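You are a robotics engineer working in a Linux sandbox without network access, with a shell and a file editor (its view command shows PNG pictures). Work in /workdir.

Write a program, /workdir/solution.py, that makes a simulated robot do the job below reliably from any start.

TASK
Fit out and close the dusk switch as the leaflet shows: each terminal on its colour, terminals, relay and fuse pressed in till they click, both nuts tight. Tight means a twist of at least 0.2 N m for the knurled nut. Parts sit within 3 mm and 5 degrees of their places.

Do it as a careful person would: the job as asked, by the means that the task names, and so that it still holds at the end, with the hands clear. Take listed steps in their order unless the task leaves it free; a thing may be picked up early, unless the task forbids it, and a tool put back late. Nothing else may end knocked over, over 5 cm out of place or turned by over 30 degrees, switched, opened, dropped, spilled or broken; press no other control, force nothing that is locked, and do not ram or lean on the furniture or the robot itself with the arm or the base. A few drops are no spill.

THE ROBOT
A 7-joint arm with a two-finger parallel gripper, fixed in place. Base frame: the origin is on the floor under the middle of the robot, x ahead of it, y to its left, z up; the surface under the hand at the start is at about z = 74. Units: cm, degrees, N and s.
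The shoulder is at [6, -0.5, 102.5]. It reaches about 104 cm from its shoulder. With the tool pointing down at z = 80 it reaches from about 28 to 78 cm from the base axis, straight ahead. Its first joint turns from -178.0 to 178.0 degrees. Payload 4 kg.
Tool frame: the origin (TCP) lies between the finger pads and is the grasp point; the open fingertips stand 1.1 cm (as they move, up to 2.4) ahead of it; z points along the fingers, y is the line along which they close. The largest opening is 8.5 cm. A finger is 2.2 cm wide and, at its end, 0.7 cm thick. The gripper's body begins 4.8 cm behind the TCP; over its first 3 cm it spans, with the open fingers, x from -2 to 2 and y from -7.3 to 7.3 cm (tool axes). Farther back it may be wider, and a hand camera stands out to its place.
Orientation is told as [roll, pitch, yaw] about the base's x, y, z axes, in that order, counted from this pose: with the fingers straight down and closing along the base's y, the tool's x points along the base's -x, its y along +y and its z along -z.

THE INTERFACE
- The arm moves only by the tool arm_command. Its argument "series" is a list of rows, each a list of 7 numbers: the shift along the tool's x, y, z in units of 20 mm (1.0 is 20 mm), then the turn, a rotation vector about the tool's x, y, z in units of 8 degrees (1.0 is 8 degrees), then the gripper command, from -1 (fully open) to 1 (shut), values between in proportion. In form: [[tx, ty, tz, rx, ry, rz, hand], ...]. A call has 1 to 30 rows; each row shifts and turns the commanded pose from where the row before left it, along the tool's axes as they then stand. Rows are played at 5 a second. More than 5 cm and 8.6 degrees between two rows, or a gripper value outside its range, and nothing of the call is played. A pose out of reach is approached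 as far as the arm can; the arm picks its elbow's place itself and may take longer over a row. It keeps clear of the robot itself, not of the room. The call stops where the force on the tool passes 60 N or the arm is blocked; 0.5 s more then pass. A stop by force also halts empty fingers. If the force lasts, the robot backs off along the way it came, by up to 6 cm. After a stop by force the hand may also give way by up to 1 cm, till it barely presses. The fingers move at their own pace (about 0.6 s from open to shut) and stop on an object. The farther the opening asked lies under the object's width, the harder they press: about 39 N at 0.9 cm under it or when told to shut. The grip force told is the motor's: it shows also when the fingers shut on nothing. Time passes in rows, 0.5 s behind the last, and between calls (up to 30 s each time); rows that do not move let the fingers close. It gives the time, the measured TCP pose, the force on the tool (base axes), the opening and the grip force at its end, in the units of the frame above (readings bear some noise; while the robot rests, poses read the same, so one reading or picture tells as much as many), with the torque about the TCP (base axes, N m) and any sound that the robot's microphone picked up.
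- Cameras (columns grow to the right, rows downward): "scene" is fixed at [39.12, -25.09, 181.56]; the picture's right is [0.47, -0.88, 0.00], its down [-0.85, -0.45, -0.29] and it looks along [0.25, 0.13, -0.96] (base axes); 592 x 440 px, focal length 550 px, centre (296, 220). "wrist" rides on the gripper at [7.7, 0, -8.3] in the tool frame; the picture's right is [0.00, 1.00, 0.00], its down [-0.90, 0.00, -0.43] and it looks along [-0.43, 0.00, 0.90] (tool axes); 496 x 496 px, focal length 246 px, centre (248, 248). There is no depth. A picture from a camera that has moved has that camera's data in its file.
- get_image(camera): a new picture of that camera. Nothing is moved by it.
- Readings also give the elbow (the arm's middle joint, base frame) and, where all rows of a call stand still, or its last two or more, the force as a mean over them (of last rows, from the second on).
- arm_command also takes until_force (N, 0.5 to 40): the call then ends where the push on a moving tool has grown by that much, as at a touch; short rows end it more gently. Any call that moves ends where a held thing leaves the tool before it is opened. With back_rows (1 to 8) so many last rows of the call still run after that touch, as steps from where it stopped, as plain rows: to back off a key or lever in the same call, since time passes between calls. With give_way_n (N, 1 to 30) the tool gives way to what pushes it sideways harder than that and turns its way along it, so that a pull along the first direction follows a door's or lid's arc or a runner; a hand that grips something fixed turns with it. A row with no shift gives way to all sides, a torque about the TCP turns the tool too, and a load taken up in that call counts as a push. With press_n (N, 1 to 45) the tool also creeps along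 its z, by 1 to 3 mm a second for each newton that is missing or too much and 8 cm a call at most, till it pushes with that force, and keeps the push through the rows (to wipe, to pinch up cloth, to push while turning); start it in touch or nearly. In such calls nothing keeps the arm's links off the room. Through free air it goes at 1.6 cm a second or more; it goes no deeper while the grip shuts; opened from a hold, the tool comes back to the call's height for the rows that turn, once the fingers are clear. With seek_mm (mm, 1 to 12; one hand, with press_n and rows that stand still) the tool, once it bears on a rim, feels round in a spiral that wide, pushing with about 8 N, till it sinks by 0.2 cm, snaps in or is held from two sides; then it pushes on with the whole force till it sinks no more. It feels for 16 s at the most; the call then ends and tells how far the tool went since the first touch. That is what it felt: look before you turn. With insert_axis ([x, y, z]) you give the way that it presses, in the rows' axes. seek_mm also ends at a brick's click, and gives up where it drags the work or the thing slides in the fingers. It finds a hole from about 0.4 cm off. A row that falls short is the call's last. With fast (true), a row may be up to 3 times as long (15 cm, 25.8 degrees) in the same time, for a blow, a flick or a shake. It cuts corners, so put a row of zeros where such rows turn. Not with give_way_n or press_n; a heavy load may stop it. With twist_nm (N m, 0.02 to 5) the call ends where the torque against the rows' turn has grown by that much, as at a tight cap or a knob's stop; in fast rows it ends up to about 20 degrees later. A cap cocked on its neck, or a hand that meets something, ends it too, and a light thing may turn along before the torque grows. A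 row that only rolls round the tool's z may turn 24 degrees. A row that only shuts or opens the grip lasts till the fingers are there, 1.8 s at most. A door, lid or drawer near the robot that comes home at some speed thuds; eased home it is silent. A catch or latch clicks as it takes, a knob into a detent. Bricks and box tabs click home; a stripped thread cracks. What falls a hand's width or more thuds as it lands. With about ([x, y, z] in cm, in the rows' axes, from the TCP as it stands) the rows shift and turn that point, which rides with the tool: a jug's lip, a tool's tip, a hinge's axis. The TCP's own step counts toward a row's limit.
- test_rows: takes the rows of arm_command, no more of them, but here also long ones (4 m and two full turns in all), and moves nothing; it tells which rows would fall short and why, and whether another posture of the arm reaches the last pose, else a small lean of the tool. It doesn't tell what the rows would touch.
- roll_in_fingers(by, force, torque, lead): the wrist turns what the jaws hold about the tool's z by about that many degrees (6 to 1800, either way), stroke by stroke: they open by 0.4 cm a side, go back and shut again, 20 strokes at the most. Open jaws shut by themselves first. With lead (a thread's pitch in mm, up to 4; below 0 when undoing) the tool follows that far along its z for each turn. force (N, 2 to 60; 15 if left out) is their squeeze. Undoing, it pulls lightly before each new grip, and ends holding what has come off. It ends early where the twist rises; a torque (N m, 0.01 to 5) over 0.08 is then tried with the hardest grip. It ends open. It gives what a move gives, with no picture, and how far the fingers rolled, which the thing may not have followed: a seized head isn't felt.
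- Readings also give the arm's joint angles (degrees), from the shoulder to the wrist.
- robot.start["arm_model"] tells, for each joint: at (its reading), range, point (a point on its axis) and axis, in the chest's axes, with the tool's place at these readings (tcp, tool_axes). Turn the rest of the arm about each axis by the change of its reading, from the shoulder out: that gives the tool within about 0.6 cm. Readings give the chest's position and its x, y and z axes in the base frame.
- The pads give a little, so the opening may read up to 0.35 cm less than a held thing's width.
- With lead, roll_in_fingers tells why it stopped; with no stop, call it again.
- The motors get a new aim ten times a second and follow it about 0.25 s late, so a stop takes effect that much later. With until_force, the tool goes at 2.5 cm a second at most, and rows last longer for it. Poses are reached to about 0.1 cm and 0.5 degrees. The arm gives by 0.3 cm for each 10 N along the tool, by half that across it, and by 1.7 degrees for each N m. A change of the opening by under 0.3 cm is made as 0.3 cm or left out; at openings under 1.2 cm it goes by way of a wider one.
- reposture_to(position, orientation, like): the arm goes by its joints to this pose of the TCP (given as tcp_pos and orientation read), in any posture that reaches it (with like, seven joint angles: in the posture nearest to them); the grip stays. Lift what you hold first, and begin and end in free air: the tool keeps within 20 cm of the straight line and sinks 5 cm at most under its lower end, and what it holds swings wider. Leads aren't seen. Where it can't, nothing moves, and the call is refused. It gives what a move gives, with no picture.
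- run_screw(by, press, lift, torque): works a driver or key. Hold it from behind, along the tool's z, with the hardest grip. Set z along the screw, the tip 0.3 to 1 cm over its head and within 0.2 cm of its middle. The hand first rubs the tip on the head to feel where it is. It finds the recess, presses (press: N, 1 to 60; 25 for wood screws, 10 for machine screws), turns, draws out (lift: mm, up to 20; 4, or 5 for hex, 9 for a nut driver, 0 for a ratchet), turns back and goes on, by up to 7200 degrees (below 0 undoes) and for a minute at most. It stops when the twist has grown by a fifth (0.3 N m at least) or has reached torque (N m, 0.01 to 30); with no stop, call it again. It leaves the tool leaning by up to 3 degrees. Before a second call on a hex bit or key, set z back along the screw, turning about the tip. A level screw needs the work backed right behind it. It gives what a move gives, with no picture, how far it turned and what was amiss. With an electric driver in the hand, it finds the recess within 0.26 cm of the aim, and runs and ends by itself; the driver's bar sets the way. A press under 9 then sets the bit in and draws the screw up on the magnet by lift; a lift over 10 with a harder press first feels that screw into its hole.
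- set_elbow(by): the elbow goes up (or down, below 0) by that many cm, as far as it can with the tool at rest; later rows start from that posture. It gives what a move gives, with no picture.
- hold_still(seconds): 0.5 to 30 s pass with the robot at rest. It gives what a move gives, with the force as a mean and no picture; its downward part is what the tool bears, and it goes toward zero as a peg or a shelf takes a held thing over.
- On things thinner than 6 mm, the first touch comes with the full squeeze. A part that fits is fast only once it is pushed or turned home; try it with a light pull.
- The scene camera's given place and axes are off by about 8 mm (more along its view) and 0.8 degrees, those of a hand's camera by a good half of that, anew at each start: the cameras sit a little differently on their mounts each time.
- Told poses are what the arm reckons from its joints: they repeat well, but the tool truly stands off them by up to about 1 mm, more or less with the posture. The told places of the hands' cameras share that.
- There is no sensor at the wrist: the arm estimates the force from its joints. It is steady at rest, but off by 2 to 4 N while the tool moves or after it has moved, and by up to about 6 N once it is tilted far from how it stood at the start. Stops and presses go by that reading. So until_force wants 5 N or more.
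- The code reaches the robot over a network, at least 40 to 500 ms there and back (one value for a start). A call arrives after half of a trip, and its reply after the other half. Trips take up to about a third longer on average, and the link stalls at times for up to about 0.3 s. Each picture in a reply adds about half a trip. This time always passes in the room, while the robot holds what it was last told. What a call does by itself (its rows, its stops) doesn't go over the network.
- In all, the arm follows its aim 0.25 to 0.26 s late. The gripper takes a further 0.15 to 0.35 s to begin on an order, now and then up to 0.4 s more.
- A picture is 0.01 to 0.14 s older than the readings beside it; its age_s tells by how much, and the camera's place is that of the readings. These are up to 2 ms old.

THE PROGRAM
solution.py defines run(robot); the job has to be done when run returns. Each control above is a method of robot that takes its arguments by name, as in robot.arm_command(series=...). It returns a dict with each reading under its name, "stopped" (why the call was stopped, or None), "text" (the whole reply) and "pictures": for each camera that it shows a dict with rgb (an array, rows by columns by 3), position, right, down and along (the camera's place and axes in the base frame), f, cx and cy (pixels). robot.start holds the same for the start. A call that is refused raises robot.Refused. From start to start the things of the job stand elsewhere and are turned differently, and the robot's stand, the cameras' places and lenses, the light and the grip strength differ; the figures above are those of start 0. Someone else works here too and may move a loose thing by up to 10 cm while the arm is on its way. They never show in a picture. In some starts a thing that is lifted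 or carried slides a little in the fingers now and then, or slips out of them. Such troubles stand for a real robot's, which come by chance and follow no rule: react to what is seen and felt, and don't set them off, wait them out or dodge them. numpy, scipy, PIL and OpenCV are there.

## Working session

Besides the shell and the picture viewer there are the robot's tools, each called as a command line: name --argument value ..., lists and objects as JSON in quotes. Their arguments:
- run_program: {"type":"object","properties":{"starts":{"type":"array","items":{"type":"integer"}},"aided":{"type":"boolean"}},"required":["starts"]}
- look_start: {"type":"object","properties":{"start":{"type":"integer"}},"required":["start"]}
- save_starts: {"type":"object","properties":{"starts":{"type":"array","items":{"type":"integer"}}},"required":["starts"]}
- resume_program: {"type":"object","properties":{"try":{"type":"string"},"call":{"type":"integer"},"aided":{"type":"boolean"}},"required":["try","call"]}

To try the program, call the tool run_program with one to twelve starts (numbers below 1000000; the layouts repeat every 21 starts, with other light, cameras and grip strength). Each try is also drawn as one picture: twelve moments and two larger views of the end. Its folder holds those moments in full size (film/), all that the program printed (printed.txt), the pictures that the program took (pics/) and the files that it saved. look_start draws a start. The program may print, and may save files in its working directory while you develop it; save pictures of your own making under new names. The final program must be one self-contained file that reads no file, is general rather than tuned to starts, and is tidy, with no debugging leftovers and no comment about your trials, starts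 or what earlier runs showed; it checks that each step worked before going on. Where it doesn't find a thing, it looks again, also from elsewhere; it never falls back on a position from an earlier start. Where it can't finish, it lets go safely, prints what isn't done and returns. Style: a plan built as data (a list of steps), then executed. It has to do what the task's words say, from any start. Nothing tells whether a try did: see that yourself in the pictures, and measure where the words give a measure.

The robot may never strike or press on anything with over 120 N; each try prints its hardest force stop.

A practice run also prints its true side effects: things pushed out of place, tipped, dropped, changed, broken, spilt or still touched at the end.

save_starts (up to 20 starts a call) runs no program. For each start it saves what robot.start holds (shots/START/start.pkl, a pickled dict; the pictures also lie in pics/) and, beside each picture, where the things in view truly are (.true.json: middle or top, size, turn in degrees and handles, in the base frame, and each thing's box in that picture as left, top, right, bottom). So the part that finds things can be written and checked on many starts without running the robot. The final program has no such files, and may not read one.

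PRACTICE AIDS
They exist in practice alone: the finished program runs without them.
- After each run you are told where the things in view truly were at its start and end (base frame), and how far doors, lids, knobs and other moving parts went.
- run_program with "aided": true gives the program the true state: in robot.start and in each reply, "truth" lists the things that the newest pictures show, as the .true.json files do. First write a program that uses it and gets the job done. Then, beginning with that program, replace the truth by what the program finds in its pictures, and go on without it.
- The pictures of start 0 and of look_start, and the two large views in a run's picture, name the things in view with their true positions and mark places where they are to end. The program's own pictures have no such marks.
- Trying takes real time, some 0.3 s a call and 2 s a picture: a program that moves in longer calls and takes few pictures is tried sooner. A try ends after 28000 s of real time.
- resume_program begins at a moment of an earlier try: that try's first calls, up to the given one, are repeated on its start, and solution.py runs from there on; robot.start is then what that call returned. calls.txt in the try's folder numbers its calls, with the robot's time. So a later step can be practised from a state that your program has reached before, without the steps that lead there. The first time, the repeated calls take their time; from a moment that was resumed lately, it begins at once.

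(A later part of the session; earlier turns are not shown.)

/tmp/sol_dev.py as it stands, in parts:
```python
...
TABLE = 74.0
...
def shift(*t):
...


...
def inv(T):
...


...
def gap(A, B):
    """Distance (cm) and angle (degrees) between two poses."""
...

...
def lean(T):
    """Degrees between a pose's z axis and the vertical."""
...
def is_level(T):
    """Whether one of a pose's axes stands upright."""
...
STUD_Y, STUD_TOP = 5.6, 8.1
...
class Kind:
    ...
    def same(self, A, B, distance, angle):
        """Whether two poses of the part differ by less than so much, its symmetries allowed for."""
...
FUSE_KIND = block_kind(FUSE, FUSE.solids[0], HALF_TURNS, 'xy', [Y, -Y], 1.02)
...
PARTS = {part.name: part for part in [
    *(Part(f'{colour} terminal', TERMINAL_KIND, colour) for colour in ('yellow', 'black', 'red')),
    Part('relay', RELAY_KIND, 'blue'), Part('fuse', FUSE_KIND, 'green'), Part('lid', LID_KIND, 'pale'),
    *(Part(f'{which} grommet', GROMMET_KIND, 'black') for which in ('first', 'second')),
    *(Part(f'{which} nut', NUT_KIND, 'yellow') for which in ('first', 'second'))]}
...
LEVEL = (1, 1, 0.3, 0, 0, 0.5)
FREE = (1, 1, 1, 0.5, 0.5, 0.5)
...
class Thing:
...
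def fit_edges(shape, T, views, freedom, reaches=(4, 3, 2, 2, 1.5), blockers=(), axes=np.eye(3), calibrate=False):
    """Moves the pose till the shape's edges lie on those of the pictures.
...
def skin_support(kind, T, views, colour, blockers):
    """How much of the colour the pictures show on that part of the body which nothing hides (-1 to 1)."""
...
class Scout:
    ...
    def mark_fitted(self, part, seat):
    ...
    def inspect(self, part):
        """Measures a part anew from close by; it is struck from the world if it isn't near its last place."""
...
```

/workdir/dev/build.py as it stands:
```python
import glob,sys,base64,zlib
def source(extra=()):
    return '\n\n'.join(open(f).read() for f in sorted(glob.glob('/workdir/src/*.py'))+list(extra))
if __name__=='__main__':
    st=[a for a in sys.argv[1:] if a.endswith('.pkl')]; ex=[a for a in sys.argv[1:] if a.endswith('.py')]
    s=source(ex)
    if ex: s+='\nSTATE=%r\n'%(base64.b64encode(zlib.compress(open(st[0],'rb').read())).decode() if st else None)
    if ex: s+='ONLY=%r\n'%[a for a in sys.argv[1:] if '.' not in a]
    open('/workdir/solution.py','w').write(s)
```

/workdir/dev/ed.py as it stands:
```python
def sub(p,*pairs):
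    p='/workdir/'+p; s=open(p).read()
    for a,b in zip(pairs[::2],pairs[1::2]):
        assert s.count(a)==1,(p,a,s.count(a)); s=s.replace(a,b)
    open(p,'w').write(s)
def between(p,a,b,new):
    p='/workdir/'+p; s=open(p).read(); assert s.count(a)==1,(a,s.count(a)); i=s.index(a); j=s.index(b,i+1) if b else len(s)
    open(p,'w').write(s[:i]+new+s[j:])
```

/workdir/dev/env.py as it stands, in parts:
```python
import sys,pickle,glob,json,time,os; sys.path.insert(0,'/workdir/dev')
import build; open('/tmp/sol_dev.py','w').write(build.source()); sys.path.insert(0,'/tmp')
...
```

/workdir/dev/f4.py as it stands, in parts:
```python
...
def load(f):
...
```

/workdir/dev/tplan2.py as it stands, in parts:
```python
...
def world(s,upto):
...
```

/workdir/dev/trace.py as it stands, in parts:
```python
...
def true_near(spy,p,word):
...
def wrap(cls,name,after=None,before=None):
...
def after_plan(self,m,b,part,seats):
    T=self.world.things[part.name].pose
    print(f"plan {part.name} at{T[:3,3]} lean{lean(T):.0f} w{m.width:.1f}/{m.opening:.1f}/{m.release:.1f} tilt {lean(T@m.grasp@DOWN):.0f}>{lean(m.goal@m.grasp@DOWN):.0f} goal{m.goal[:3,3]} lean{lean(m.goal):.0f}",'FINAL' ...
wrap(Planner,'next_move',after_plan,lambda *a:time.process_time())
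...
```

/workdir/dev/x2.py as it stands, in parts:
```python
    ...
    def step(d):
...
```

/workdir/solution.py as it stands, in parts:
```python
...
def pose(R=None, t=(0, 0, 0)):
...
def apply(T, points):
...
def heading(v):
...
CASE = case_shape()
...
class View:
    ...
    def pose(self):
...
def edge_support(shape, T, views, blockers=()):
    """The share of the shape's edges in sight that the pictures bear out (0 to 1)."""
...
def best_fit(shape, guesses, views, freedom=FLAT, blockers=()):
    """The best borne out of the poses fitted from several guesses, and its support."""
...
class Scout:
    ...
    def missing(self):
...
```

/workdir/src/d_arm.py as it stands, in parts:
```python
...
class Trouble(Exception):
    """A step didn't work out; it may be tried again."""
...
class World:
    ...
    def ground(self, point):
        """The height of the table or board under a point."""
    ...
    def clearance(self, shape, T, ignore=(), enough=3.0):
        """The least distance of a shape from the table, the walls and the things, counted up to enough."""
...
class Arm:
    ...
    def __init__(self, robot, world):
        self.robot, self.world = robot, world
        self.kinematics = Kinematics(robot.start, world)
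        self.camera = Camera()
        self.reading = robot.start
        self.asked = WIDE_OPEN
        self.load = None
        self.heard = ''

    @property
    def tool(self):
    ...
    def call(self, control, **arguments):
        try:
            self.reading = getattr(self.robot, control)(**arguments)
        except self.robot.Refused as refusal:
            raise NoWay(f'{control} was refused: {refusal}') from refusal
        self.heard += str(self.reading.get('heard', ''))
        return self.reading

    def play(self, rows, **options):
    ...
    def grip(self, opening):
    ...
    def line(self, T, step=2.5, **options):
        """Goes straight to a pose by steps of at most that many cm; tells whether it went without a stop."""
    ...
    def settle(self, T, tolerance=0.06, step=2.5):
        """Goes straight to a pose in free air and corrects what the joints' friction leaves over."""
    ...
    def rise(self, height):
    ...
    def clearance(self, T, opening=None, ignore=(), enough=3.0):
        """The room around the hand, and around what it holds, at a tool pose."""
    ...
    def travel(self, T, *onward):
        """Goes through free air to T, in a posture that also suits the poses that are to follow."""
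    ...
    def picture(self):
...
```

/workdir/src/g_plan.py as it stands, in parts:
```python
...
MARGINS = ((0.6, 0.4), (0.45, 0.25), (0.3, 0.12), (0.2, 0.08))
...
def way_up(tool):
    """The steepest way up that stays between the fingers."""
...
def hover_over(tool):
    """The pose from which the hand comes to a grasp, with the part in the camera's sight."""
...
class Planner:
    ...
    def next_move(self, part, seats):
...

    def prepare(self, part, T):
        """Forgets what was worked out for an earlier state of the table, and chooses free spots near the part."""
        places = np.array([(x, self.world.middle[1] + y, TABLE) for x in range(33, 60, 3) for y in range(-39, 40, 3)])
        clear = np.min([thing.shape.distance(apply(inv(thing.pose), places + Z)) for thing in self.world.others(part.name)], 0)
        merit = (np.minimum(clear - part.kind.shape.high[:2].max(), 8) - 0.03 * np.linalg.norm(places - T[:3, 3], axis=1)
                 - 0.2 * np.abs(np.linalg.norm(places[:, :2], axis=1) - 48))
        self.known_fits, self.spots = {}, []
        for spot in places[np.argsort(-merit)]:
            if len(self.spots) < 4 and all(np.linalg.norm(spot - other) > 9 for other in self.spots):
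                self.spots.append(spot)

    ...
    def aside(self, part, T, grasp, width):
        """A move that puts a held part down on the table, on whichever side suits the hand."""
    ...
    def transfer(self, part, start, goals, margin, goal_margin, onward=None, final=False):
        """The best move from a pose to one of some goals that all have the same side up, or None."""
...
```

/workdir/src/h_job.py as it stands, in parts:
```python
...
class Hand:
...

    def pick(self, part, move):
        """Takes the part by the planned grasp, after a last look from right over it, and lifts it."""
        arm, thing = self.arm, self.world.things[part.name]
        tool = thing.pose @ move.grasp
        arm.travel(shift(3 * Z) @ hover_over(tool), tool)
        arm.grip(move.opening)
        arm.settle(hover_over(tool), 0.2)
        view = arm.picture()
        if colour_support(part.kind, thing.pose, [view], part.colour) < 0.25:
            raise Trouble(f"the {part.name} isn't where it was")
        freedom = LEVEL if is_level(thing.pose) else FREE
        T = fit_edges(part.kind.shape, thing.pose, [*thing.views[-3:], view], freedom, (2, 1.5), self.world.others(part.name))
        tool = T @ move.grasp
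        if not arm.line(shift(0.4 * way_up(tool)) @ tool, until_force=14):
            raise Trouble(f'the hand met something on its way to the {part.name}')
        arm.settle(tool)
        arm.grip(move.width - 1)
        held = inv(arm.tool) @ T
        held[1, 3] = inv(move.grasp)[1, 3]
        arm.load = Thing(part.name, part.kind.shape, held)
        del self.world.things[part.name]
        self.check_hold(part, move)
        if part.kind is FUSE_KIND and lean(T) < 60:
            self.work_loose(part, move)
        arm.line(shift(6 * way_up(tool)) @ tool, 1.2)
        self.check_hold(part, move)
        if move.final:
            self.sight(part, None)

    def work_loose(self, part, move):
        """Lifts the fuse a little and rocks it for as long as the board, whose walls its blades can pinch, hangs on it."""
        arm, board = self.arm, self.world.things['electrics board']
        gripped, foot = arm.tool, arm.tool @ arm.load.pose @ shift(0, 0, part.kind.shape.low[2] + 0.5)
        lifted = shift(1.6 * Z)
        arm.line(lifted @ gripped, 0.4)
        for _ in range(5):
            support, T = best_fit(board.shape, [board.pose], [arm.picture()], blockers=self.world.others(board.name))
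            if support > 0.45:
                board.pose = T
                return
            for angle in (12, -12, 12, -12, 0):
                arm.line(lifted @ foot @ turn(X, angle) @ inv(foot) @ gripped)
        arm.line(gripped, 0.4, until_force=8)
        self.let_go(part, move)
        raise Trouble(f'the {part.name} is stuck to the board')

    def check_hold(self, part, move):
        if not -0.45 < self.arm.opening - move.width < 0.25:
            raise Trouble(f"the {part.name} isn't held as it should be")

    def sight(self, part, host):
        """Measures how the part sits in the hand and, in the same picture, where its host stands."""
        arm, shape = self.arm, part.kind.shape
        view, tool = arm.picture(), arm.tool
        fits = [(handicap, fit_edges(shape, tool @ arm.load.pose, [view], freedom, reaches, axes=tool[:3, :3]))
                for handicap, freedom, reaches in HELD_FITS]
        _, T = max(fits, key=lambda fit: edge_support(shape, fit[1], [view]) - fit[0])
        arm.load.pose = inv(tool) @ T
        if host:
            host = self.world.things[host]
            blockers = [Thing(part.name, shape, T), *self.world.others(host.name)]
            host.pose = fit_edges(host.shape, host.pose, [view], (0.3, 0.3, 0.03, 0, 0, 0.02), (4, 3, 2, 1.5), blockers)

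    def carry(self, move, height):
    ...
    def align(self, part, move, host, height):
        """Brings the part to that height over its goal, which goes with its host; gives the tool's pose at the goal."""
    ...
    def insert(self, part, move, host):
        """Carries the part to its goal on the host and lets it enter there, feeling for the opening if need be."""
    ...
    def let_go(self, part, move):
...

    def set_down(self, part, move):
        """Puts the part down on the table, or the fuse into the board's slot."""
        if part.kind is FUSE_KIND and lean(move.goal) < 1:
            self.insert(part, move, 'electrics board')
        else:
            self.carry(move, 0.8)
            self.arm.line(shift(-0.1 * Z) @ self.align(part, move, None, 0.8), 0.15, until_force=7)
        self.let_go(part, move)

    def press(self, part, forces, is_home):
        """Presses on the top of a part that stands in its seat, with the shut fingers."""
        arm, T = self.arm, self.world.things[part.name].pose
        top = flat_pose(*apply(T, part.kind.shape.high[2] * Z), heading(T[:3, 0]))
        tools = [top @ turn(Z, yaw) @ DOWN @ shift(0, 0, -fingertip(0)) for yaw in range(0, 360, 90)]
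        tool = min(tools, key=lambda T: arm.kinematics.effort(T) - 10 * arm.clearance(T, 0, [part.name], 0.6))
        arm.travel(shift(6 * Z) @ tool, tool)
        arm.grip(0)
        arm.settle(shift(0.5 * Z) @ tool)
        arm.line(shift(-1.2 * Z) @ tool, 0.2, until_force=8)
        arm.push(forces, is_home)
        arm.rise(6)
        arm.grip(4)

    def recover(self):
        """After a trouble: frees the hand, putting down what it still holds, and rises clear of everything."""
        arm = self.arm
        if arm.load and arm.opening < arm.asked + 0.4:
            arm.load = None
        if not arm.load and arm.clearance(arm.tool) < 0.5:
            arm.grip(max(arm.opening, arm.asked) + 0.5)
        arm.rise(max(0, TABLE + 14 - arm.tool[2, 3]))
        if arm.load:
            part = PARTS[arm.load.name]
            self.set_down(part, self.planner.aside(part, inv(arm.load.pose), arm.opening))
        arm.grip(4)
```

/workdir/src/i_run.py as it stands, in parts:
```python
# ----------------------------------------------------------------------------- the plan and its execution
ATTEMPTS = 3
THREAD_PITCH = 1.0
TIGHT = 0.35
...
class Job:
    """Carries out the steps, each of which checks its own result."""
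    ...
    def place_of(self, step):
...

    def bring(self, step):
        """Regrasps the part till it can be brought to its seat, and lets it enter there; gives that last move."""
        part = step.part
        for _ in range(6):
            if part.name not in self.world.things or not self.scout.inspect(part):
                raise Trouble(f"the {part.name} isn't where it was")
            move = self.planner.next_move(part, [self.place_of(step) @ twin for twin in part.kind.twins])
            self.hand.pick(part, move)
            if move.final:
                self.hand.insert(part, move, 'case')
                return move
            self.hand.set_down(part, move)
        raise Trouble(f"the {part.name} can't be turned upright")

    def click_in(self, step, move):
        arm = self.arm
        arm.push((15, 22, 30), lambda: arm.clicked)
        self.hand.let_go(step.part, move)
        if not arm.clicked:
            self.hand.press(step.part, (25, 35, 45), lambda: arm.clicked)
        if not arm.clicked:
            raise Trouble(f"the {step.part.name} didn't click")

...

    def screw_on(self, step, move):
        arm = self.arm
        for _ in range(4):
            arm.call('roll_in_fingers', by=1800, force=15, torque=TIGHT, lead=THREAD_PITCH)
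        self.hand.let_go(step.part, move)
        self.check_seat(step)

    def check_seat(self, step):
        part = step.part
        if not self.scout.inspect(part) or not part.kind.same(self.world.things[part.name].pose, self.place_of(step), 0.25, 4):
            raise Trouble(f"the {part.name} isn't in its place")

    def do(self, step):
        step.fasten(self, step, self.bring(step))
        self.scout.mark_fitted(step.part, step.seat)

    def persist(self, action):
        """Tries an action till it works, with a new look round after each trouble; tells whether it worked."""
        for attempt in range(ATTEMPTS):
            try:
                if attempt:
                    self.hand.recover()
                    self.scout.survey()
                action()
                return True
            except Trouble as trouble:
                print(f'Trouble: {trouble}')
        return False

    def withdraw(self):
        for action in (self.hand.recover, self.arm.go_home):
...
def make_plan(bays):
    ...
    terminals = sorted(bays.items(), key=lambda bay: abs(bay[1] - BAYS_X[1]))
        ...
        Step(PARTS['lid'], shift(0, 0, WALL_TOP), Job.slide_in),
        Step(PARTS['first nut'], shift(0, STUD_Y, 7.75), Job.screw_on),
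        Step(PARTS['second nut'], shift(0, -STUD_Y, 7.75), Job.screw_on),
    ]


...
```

View /tmp/m.png

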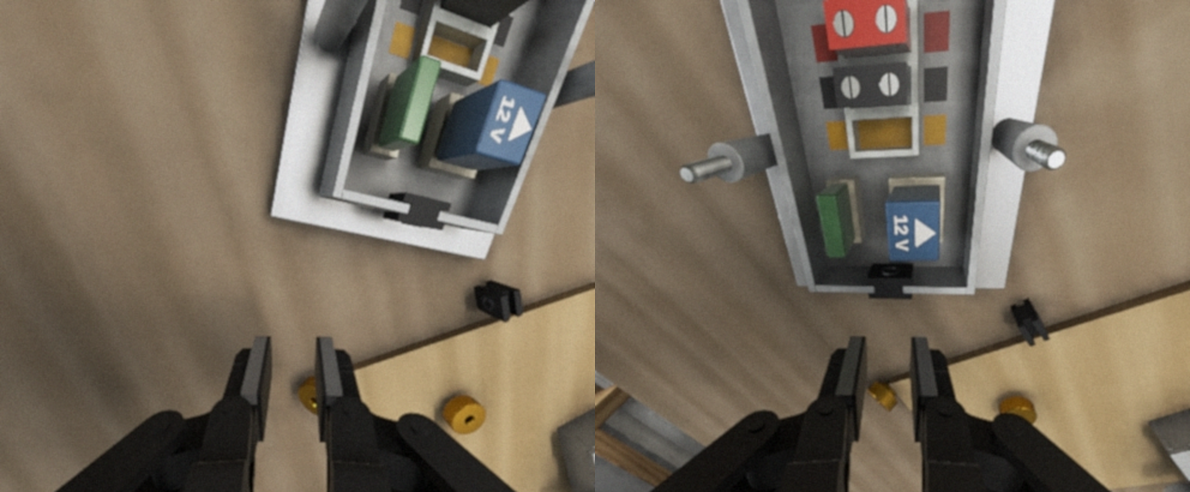

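```bash
cd /workdir && cat > /tmp/e1.py <<'EOF'
import sys; sys.path.insert(0,'/workdir/dev')
from ed import *
between('src/h_job.py','    def pick(self','    def work_loose','''    def grasp(self, part, move):
        """Takes the part by the planned grasp, after a last look from right over it."""
        arm, thing = self.arm, self.world.things[part.name]
        tool = thing.pose @ move.grasp
        self.planner.failed_grips.append(tool)
        arm.travel(shift(3 * Z) @ hover_over(tool), tool)
        arm.grip(move.opening)
        arm.settle(hover_over(tool), 0.2)
        view, others = arm.picture(), self.world.others(part.name)
        if skin_support(part.kind, thing.pose, [view], part.colour, others) < -0.3:
            raise Trouble(f"the {part.name} isn't where it was")
        freedom = LEVEL if is_level(thing.pose) else FREE
        thing.pose = fit_edges(part.kind.shape, thing.pose, [*thing.views[-3:], view], freedom, (2, 1.5), others)
        tool = thing.pose @ move.grasp
        if not arm.line(shift(0.4 * way_up(tool)) @ tool, until_force=14):
            raise Trouble(f'the hand met something on its way to the {part.name}')
        arm.settle(tool)
        arm.grip(0 if move.pinch else move.width - 1)
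        self.check_hold(part, move)
        held = inv(arm.tool) @ thing.pose
        if not move.pinch:
            held[1, 3] = inv(move.grasp)[1, 3]
        arm.load = Thing(part.name, part.kind.shape, held)
        del self.world.things[part.name]

    def lift(self, part, move):
        arm, tool = self.arm, self.arm.tool
        if part.kind is FUSE_KIND and lean(tool @ arm.load.pose) < 60 and self.world.ground(tool[:3, 3]) > TABLE:
            self.work_loose(part, move)
        arm.line(shift(6 * way_up(tool)) @ tool, 1.2)
        self.check_hold(part, move)
        self.planner.failed_grips.clear()
        if not move.pinch:
            self.sight(part, None)

''')
between('src/h_job.py','    def check_hold','    def sight','''    def check_hold(self, part, move):
        least = self.arm.asked + 0.4 if move.pinch else move.width - 0.45
        if not least < self.arm.opening < move.width + 0.25:
            raise Trouble(f"the {part.name} isn't held as it should be")

''')
between('src/h_job.py','    def set_down','    def press','''    def set_down(self, part, move):
        """Puts the part down on the table, or the fuse into the board's slot."""
        arm = self.arm
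        if move.pinch:
            self.carry(move, 0)
            tool = move.goal @ inv(arm.load.pose)
            arm.settle(shift(1.5 * Z) @ tool, 0.2)
            arm.line(shift(-0.1 * Z) @ tool, 0.15, until_force=7)
        elif part.kind is FUSE_KIND and lean(move.goal) < 1:
            self.insert(part, move, 'electrics board')
        else:
            self.carry(move, 0.8)
            arm.line(shift(-0.1 * Z) @ self.align(part, move, None, 0.8), 0.15, until_force=7)
        self.let_go(part, move)

''')
between('src/h_job.py','    def recover',None,'''    def recover(self):
        """After a trouble: frees the hand, putting down what it still holds, and rises clear of everything."""
        arm = self.arm
        if arm.load and arm.opening < arm.asked + 0.4:
            arm.load = None
        if not arm.load and arm.clearance(arm.tool) < 0.5:
            arm.grip(max(arm.opening, arm.asked) + 0.6)
        arm.rise(max(0, TABLE + 14 - arm.tool[2, 3]))
        if arm.load:
            part = PARTS[arm.load.name]
            self.set_down(part, self.planner.aside(part, arm.tool @ arm.load.pose, inv(arm.load.pose), arm.opening))
        arm.grip(4)
''')
sub('src/d_arm.py',"        self.heard = ''\n","        self.heard = ''\n        self.bumps = 0\n",
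"        self.heard += str(self.reading.get('heard', ''))\n","        self.heard += str(self.reading.get('heard', ''))\n        self.bumps += 'passed its limit' in str(self.reading['stopped'])\n")
sub('src/i_run.py','ATTEMPTS = 3\n','ATTEMPTS = 8\nMOST_BUMPS = 3\n','STUD_Y, 7.75), Job.screw_on),\n        Step','STUD_Y, 7.7), Job.screw_on),\n        Step','-STUD_Y, 7.75','-STUD_Y, 7.7')
between('src/i_run.py','    def bring','    def click_in','''    def has_entered(self, step):
        """Whether the part, as last seen, sticks in its seat, be it only part of the way."""
        T = self.world.things[step.part.name].pose
        height = np.clip((T - self.place_of(step))[2, 3], 0, step.part.kind.entry - 0.2)
        return step.part.kind.same(T, shift(height * Z) @ self.place_of(step), 0.35, 14)

    def bring(self, step):
        """Regrasps the part till it can be brought to its seat, and lets it enter there; gives that last move."""
        part = step.part
        for _ in range(8):
            if part.name not in self.world.things or not self.scout.inspect(part):
                raise Trouble(f"the {part.name} isn't where it was")
            seats = [self.place_of(step) @ twin for twin in part.kind.twins]
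            if self.has_entered(step):
                move = self.planner.regrip(part, seats)
                self.hand.grasp(part, move)
                return move
            move = self.planner.next_move(part, seats)
            self.hand.grasp(part, move)
            self.hand.lift(part, move)
            if move.final:
                self.hand.insert(part, move, 'case')
                return move
            self.hand.set_down(part, move)
        raise Trouble(f"the {part.name} can't be turned upright")

''')
between('src/i_run.py','    def screw_on','    def check_seat','''    def screw_on(self, step, move):
        """Runs the nut down till the torque is reached twice in a row."""
        arm, stops = self.arm, 0
        for _ in range(8):
            if stops < 2:
                arm.call('roll_in_fingers', by=1800, force=15, torque=TIGHT, lead=THREAD_PITCH)
                stops = stops + 1 if 'rose to the torque' in str(arm.reading['stopped']) else 0
        self.hand.let_go(step.part, move)
        self.check_seat(step)
        if stops < 2:
            raise Trouble(f"the {step.part.name} didn't get tight")

''')
sub('src/i_run.py',"        self.scout.mark_fitted(step.part, step.seat)\n","        self.scout.mark_fitted(step.part, step.seat)\n        self.arm.heard = ''\n",
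"""                print(f'Trouble: {trouble}')
""","""                print(f'Trouble: {trouble}')
                if self.arm.bumps > MOST_BUMPS:
                    break
""")
sub('src/g_plan.py','    def prepare(self','''    def regrip(self, part, seats):
        """A move that takes hold of a part which already sticks in its seat."""
        T = self.world.things[part.name].pose
        self.prepare(part, T)
        self.failed_grips.clear()
        seat = min(seats, key=lambda seat: gap(T, seat)[1])
        for margin in MARGINS:
            if move := self.transfer(part, T, [seat], margin, margin, final=True):
                return move
        raise Trouble(f"the hand has no room at the {part.name}'s place")

    def prepare(self''')
EOF
python3 /tmp/e1.py; grep -n "LID\b\|1\.6, 2\.8" src/*.py | head; sed -n 1,12p runs/018_start0/printed.txt | cut -c1-200
```

```text
src/b_shapes.py:34:    body, collar = block(0, 0, 14, 9, 0, 2.8), rod(0, 0, 1.6, 2.8, 4.4)
src/b_shapes.py:74:LID = lid_shape()
src/b_zkinds.py:86:LID_KIND = Kind(LID, LID.solids[0], HALF_TURNS, round_handles(LID.solids[1]), [], 2.15)
src/f_scout.py:82:            support, T = best_fit(LID, [flat_pose(x, y, TABLE + z, yaw) for z in (0, BOARD_TOP)], views, (3, 3, 0.5, 0.02, 0.02, 0.5))
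src/f_scout.py:84:                self.world.put('lid', LID, T)
#138 inspect lid m1.13/2 d[-0.06  0.02  0.03] lean0.0  true[-0.   -0.1   0.02] tilt0
plan lid at[ 72.8  -45.6   74.88] lean0 w2.9/4.1/4.1 tilt 30>30 goal[33.   23.58 74.  ] lean0  0s
  hold 3.21 2.9 38.5
  hold 3.21 2.9 38.9
 #149 repo  [33.43 24.52 85.35] F [ 1.  2. -2.] w 1.88 stopped: the held thing left the tool
Trouble: the arm didn't arrive: the held thing left the tool; the commanded pose is now the measured one
#169 inspect lid m1.06/2 d[ 0.02 -0.15  0.02] lean0.0  true[ 0.04 -0.07 -0.01] tilt0
#175 inspect lid m1.07/2 d[-0.03 -0.01  0.01] lean0.0  true[ 0.06 -0.06 -0.02] tilt0
plan lid at[34.74 23.56 74.02] lean0 w2.9/4.1/4.1 tilt 0>0 goal[ 59.45 -12.42  78.08] lean0 FINAL 0s
  hold 3.21 2.9 38.8
  hold 3.21 2.9 38.8
#186 sight lid d[-0.06  0.03 -0.01] ry-0.0 e0.68 true[ 0.   -0.08  0.11] tilt0/0
```

```bash
cd /workdir && cat > /tmp/e2.py <<'EOF'
import sys; sys.path.insert(0,'/workdir/dev')
from ed import *
sub('dev/trace.py',"""{heading(h.pose[:3,0])-heading(b[1][:3,0]):.1f}\"""","""{heading(h.pose[:3,0])-heading(b[1][:3,0]):.1f} e{edge_support(h.shape,h.pose,[v],[Thing('',part.kind.shape,T),*self.world.others(host)]):.2f}\"""",
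"'FINAL'*m.final,","'FINAL'*m.final+'PINCH'*m.pinch,")
open('/workdir/dev/trace.py','a').write('''
def before_still(self,name,views):
    if name=='closing board':
        c=self.world.things['case']; s,T=best_fit(CASE,[c.pose],views,blockers=self.world.others('case')); print(f'#{self.arm.robot.n} round: case support {s:.2f}',np.round(gap(T,c.pose),2),'missing',[p.name for p in self.missing()] if len(self.missing())<8 else 'all')
wrap(Scout,'still_there',None,before_still)
def after_ident(self,r,b,colour,spot,views=()):
    sp=self.arm.robot; new=[k for k in self.world.things if k not in b]
    print(f'#{sp.n} identify {colour} {spot}',*[f"{k} lean{lean(self.world.things[k].pose):.0f} {true_near(sp,apply(self.world.things[k].pose,PARTS[k].kind.shape.middle),k.split()[-1])}" for k in new] or ['no'])
wrap(Scout,'identify',after_ident,lambda self,*a,**k:set(self.world.things))
''')
EOF
python3 /tmp/e2.py; python3 dev/build.py dev/trace.py dev/x1.py; python3 -m pyflakes solution.py 2>&1 | head
```

```text
python3.13: No module named pyflakes
```

run_program --starts '[1,2,3,4]' --aided true

```text
start 1: the program crashed; ended at 1004 s after 491 calls; force stops 0; side effects: ds relay is still touched; picture: runs/019_start1/film.png
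truly, at the start (base frame, cm): dusk switch case middle [65.9, -2.8, 78.0], turned -158.0 degrees; slide-in grommet middle [59.7, -37.8, 75.9], turned 39.0 degrees; slide-in grommet middle [57.3, -30.8, 75.9], turned 141.0 degrees; sensor lid middle [70.6, -27.7, 77.6], turned -94.0 degrees; rail terminal middle [64.3, 31.5, 75.5], turned 37.0 degrees; rail terminal middle [64.1, 12.8, 75.5], turned 168.0 degrees; rail terminal middle [47.6, 19.0, 74.6], turned 140.0 degrees; plug-in relay middle [48.1, 10.9, 75.5], turned 160.0 degrees; plug-in fuse middle [73.3, 29.8, 75.3], turned -150.0 degrees; knurled nut middle [65.9, -39.7, 75.1], turned 177.0 degrees; knurled nut middle [50.7, -32.4, 75.6], turned 6.0 degrees
truly, at the end (base frame, cm): dusk switch case middle [65.9, -2.8, 78.0], turned -158.0 degrees; slide-in grommet middle [59.7, -37.8, 75.9], turned 39.0 degrees; slide-in grommet middle [57.3, -30.8, 75.9], turned 141.0 degrees; sensor lid middle [70.6, -27.7, 77.6], turned -94.0 degrees; rail terminal middle [69.4, -1.4, 77.1], turned 22.0 degrees; rail terminal middle [67.8, -2.0, 77.1], turned 22.0 degrees; rail terminal middle [66.2, -2.7, 77.1], turned 22.0 degrees; plug-in relay middle [45.9, 11.7, 81.0], turned 160.0 degrees; plug-in fuse middle [73.3, 29.8, 75.3], turned -150.0 degrees; knurled nut middle [65.9, -39.7, 75.1], turned 177.0 degrees; knurled nut middle [50.7, -32.4, 75.6], turned 6.0 degrees; electrics board middle [64.0, 21.0, 75.0], turned -90.0 degrees
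90/89
Traceback (most recent call last):
  File "solution.py", line 1780, in f
    try: r=getattr(s.r,k)(**a)
           ~~~~~~~~~~~~~~^^^^^
Refused: it found no way there; nothing moved

During handling of the above exception, another exception occurred:

Traceback (most recent call last):
  File "solution.py", line 1874, in run
    if (not ONLY or step.part.name.split()[-1] in ONLY) and step.part.name not in job.scout.fitted and not job.persist(functools.partial(job.do,step)): print('GAVE UP',step.part.name); break
                                                                                                           ~~~~~~~~~~~^^^^^^^^^^^^^^^^^^^^^^^^^^^^^^^^
  File "solution.py", line 1730, in persist
    action()
    ~~~~~~^^
  File "solution.py", line 1804, in g
    r=f(self,*a,**k)
  File "solution.py", line 1719, in do
    step.fasten(self, step, self.bring(step))
                            ~~~~~~~~~~^^^^^^
  File "solution.py", line 1684, in bring
    self.hand.set_down(part, move)
    ~~~~~~~~~~~~~~~~~~^^^^^^^^^^^^
  File "solution.py", line 1601, in set_down
    self.carry(move, 0.8)
    ~~~~~~~~~~^^^^^^^^^^^
  File "solution.py", line 1546, in carry
    self.arm.travel(shift((height + 4) * Z) @ tool, tool)
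    ~~~~~~~~~~~~~~~^^^^^^^^^^^^^^^^^^^^^^^^^^^^^^^^^^^^^^
  File "solution.py", line 834, in travel
    self.reposture(q)
    ~~~~~~~~~~~~~~^^^
  File "solution.py", line 848, in reposture
    self.call('reposture_to', position=T[:3, 3].tolist(), orientation=angles.tolist(), like=q.tolist())
    ~~~~~~~~~^^^^^^^^^^^^^^^^^^^^^^^^^^^^^^^^^^^^^^^^^^^^^^^^^^^^^^^^^^^^^^^^^^^^^^^^^^^^^^^^^^^^^^^^^^
  File "solution.py", line 740, in call
    self.reading = getattr(self.robot, control)(**arguments)
                   ~~~~~~~~~~~~~~~~~~~~~~~~~~~~^^^^^^^^^^^^^
  File "solution.py", line 1782, in f
    print(' REFUSED',k,e,'from',np.round(s.last['joint angles']),np.round(s.last['tcp_pos']),'to',np.round(a.get('like',0)),np.round(a.get('position',0))); raise
                                         ~~~~~~^^^^^^^^^^^^^^^^
KeyError: 'joint angles'

start 2: the program crashed; ended at 1181 s after 719 calls; force stops 0; side effects: none; picture: runs/019_start2/film.png
truly, at the start (base frame, cm): dusk switch case middle [66.8, -7.7, 78.0], turned 33.0 degrees; slide-in grommet middle [70.2, -22.1, 74.6], turned -97.0 degrees; slide-in grommet middle [68.0, -30.6, 75.9], turned 153.0 degrees; sensor lid middle [67.7, -45.0, 77.6], turned 117.0 degrees; rail terminal middle [75.6, 26.4, 75.5], turned 31.0 degrees; rail terminal middle [49.9, 12.7, 75.5], turned 90.0 degrees; rail terminal middle [73.4, 9.9, 75.5], turned -15.0 degrees; plug-in relay middle [73.8, 19.7, 76.0], turned 117.0 degrees; plug-in fuse middle [63.9, 18.9, 75.3], turned -173.0 degrees; knurled nut middle [59.0, -30.5, 75.6], turned -72.0 degrees; knurled nut middle [49.5, -22.5, 74.9], turned 138.0 degrees; electrics board middle [63.0, 17.6, 75.0], turned -93.0 degrees
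truly, at the end (base frame, cm): dusk switch case middle [66.7, -7.7, 78.0], turned 33.0 degrees; slide-in grommet middle [70.2, -22.1, 74.6], turned -97.0 degrees; slide-in grommet middle [68.0, -30.6, 75.9], turned 153.0 degrees; sensor lid middle [67.7, -45.0, 77.6], turned 117.0 degrees; rail terminal middle [63.5, -9.8, 77.1], turned -147.0 degrees; rail terminal middle [65.0, -8.9, 77.1], turned 33.0 degrees; rail terminal middle [66.4, -7.9, 77.1], turned 33.0 degrees; plug-in relay middle [68.4, -4.8, 77.7], turned 33.0 degrees; plug-in fuse middle [39.3, 27.7, 74.4], turned -110.0 degrees; knurled nut middle [59.0, -30.5, 75.6], turned -72.0 degrees; knurled nut middle [49.5, -22.5, 74.9], turned 138.0 degrees; electrics board middle [63.0, 17.6, 75.0], turned -93.0 degrees
-0.04 -0.03] tilt90
plan fuse at[38.89 27.91 74.43] lean90 w2.9/4.1/4.1 tilt 60>30 goal[67.74 12.78 77.08] lean0  1s
Traceback (most recent call last):
  File "solution.py", line 1780, in f
    try: r=getattr(s.r,k)(**a)
           ~~~~~~~~~~~~~~^^^^^
Refused: it found no way there; nothing moved

During handling of the above exception, another exception occurred:

Traceback (most recent call last):
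  File "solution.py", line 1874, in run
    if (not ONLY or step.part.name.split()[-1] in ONLY) and step.part.name not in job.scout.fitted and not job.persist(functools.partial(job.do,step)): print('GAVE UP',step.part.name); break
                                                                                                           ~~~~~~~~~~~^^^^^^^^^^^^^^^^^^^^^^^^^^^^^^^^
  File "solution.py", line 1730, in persist
    action()
    ~~~~~~^^
  File "solution.py", line 1804, in g
    r=f(self,*a,**k)
  File "solution.py", line 1719, in do
    step.fasten(self, step, self.bring(step))
                            ~~~~~~~~~~^^^^^^
  File "solution.py", line 1679, in bring
    self.hand.grasp(part, move)
    ~~~~~~~~~~~~~~~^^^^^^^^^^^^
  File "solution.py", line 1479, in grasp
    arm.travel(shift(3 * Z) @ hover_over(tool), tool)
    ~~~~~~~~~~^^^^^^^^^^^^^^^^^^^^^^^^^^^^^^^^^^^^^^^
  File "solution.py", line 834, in travel
    self.reposture(q)
    ~~~~~~~~~~~~~~^^^
  File "solution.py", line 848, in reposture
    self.call('reposture_to', position=T[:3, 3].tolist(), orientation=angles.tolist(), like=q.tolist())
    ~~~~~~~~~^^^^^^^^^^^^^^^^^^^^^^^^^^^^^^^^^^^^^^^^^^^^^^^^^^^^^^^^^^^^^^^^^^^^^^^^^^^^^^^^^^^^^^^^^^
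  File "solution.py", line 740, in call
    self.reading = getattr(self.robot, control)(**arguments)
                   ~~~~~~~~~~~~~~~~~~~~~~~~~~~~^^^^^^^^^^^^^
  File "solution.py", line 1782, in f
    print(' REFUSED',k,e,'from',np.round(s.last['joint angles']),np.round(s.last['tcp_pos']),'to',np.round(a.get('like',0)),np.round(a.get('position',0))); raise
                                         ~~~~~~^^^^^^^^^^^^^^^^
KeyError: 'joint angles'

start 3: the program ran to its end; ended at 3286 s after 1451 calls; force stops 0; side effects: none; picture: runs/019_start3/film.png
truly, at the start (base frame, cm): dusk switch case middle [63.3, -15.4, 78.0], turned -172.0 degrees; slide-in grommet middle [56.9, -32.0, 75.9], turned -47.0 degrees; slide-in grommet middle [65.4, -26.1, 75.2], turned 180.0 degrees; sensor lid middle [63.2, -49.8, 77.6], turned -141.0 degrees; rail terminal middle [76.4, 6.4, 75.5], turned -152.0 degrees; rail terminal middle [69.0, 20.2, 75.5], turned 75.0 degrees; rail terminal middle [57.3, 3.2, 75.5], turned -145.0 degrees; plug-in relay middle [79.7, 11.4, 76.0], turned -3.0 degrees; plug-in fuse middle [61.6, -1.1, 75.3], turned -173.0 degrees; knurled nut middle [81.4, -27.2, 75.1], turned -32.0 degrees; knurled nut middle [54.7, -27.1, 75.1], turned -178.0 degrees
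truly, at the end (base frame, cm): dusk switch case middle [63.3, -15.4, 78.0], turned -172.0 degrees; slide-in grommet middle [56.6, -16.4, 77.0], turned -172.0 degrees; sensor lid middle [63.3, -15.5, 80.8], turned -172.0 degrees; knurled nut middle [81.4, -27.2, 75.1], turned -32.0 degrees; knurled nut middle [64.1, -21.0, 81.5], turned -129.0 degrees
.8 
#986 identify yellow [ 64.   -20.94  81.42] no
#986 inspect first nut GONE from [ 64.   -20.94  81.42]
Trouble: the first nut isn't in its place
#1000 round: case support 0.69 [0.13 0.75] missing ['first nut']
#1009 round: case support 0.71 [0.11 0.07] missing ['first nut']
#1018 identify yellow [ 71.2 -28.4  74.9] no
#1042 round: case support 0.76 [0.1 0.3] missing ['first nut']
#1052 identify yellow [ 71.6 -20.8  76.5] no
Trouble: the first nut isn't where it was
#1066 round: case support 0.71 [0.12 0.69] missing ['first nut']
#1075 round: case support 0.73 [0.14 0.14] missing ['first nut']
#1084 identify yellow [ 71.2 -28.4  74.9] no
#1108 round: case support 0.75 [0.1 0.3] missing ['first nut']
#1118 identify yellow [ 71.2 -20.8  76.5] no
Trouble: the first nut isn't where it was
#1132 round: case support 0.72 [0.12 0.68] missing ['first nut']
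#1141 round: case support 0.72 [0.14 0.15] missing ['first nut']
#1150 identify yellow [ 71.6 -28.4  74.9] no
#1174 round: case support 0.75 [0.09 0.32] missing ['first nut']
#1184 identify yellow [ 71.6 -20.8  76.5] no
Trouble: the first nut isn't where it was
#1198 round: case support 0.69 [0.1  0.62] missing ['first nut']
#1207 round: case support 0.71 [0.11 0.14] missing ['first nut']
#1216 identify yellow [ 71.2 -28.4  74.9] no
#1240 round: case support 0.75 [0.1 0.3] missing ['first nut']
#1250 identify yellow [ 71.6 -20.8  76.5] no
Trouble: the first nut isn't where it was
#1264 round: case support 0.68 [0.11 0.76] missing ['first nut']
#1273 round: case support 0.72 [0.13 0.06] missing ['first nut']
#1282 identify yellow [ 71.2 -28.4  74.9] no
#1306 round: case support 0.76 [0.1  0.27] missing ['first nut']
#1316 identify yellow [ 71.6 -20.8  76.5] no
Trouble: the first nut isn't where it was
#1330 round: case support 0.65 [0.1  0.83] missing ['first nut']
#1339 round: case support 0.73 [0.13 0.11] missing ['first nut']
#1348 identify yellow [ 71.2 -28.4  74.9] no
#1372 round: case support 0.74 [0.08 0.29] missing ['first nut']
#1382 identify yellow [ 71.6 -20.8  76.5] no
Trouble: the first nut isn't where it was
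#1396 round: case support 0.73 [0.15 0.73] missing ['first nut']
#1405 round: case support 0.71 [0.11 0.14] missing ['first nut']
#1414 identify yellow [ 71.6 -28.4  74.9] no
#1438 round: case support 0.73 [0.09 0.26] missing ['first nut']
#1448 identify yellow [ 71.6 -20.8  76.5] no
Trouble: the first nut isn't where it was
GAVE UP first nut
fitted 8 calls 1451 clock 3285.6 cpu 96.238064125

start 4: the program crashed; ended at 705 s after 373 calls; force stops 0; side effects: ds term red is still touched; picture: runs/019_start4/film.png
truly, at the start (base frame, cm): dusk switch case middle [56.6, -1.7, 78.0], turned 91.0 degrees; slide-in grommet middle [51.7, -26.3, 75.9], turned 121.0 degrees; slide-in grommet middle [58.2, -23.8, 75.9], turned -74.0 degrees; sensor lid middle [68.7, -36.4, 77.6], turned -4.0 degrees; rail terminal middle [68.0, 11.0, 75.5], turned -81.0 degrees; rail terminal middle [78.6, 22.2, 75.4], turned -2.0 degrees; rail terminal middle [64.4, 11.8, 75.5], turned -36.0 degrees; plug-in relay middle [74.8, 30.9, 76.0], turned -24.0 degrees; plug-in fuse middle [71.1, 33.1, 74.4], turned -104.0 degrees; knurled nut middle [68.8, -21.5, 75.6], turned -82.0 degrees; knurled nut middle [52.8, -17.1, 75.1], turned -8.0 degrees; electrics board middle [64.1, 20.5, 75.0], turned -92.0 degrees
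truly, at the end (base frame, cm): dusk switch case middle [56.6, -1.7, 78.0], turned 91.0 degrees; slide-in grommet middle [51.7, -26.3, 75.9], turned 121.0 degrees; slide-in grommet middle [58.2, -23.8, 75.9], turned -74.0 degrees; sensor lid middle [68.7, -36.4, 77.6], turned -4.0 degrees; rail terminal middle [39.1, 28.2, 80.6], turned 99.0 degrees; rail terminal middle [56.7, -3.8, 77.1], turned -89.0 degrees; rail terminal middle [64.4, 11.8, 75.5], turned -36.0 degrees; plug-in relay middle [74.8, 30.9, 76.0], turned -24.0 degrees; plug-in fuse middle [71.1, 33.1, 74.4], turned -104.0 degrees; knurled nut middle [68.8, -21.5, 75.6], turned -82.0 degrees; knurled nut middle [52.8, -17.1, 75.1], turned -8.0 degrees; electrics board middle [64.1, 20.5, 75.0], turned -92.0 degrees
90/90
Traceback (most recent call last):
  File "solution.py", line 1780, in f
    try: r=getattr(s.r,k)(**a)
           ~~~~~~~~~~~~~~^^^^^
Refused: it found no way there; nothing moved

During handling of the above exception, another exception occurred:

Traceback (most recent call last):
  File "solution.py", line 1874, in run
    if (not ONLY or step.part.name.split()[-1] in ONLY) and step.part.name not in job.scout.fitted and not job.persist(functools.partial(job.do,step)): print('GAVE UP',step.part.name); break
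                                                                                                           ~~~~~~~~~~~^^^^^^^^^^^^^^^^^^^^^^^^^^^^^^^^
  File "solution.py", line 1730, in persist
    action()
    ~~~~~~^^
  File "solution.py", line 1804, in g
    r=f(self,*a,**k)
  File "solution.py", line 1719, in do
    step.fasten(self, step, self.bring(step))
                            ~~~~~~~~~~^^^^^^
  File "solution.py", line 1684, in bring
    self.hand.set_down(part, move)
    ~~~~~~~~~~~~~~~~~~^^^^^^^^^^^^
  File "solution.py", line 1601, in set_down
    self.carry(move, 0.8)
    ~~~~~~~~~~^^^^^^^^^^^
  File "solution.py", line 1546, in carry
    self.arm.travel(shift((height + 4) * Z) @ tool, tool)
    ~~~~~~~~~~~~~~~^^^^^^^^^^^^^^^^^^^^^^^^^^^^^^^^^^^^^^
  File "solution.py", line 834, in travel
    self.reposture(q)
    ~~~~~~~~~~~~~~^^^
  File "solution.py", line 848, in reposture
    self.call('reposture_to', position=T[:3, 3].tolist(), orientation=angles.tolist(), like=q.tolist())
    ~~~~~~~~~^^^^^^^^^^^^^^^^^^^^^^^^^^^^^^^^^^^^^^^^^^^^^^^^^^^^^^^^^^^^^^^^^^^^^^^^^^^^^^^^^^^^^^^^^^
  File "solution.py", line 740, in call
    self.reading = getattr(self.robot, control)(**arguments)
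                   ~~~~~~~~~~~~~~~~~~~~~~~~~~~~^^^^^^^^^^^^^
  File "solution.py", line 1782, in f
    print(' REFUSED',k,e,'from',np.round(s.last['joint angles']),np.round(s.last['tcp_pos']),'to',np.round(a.get('like',0)),np.round(a.get('position',0))); raise
                                         ~~~~~~^^^^^^^^^^^^^^^^
KeyError: 'joint angles'
```

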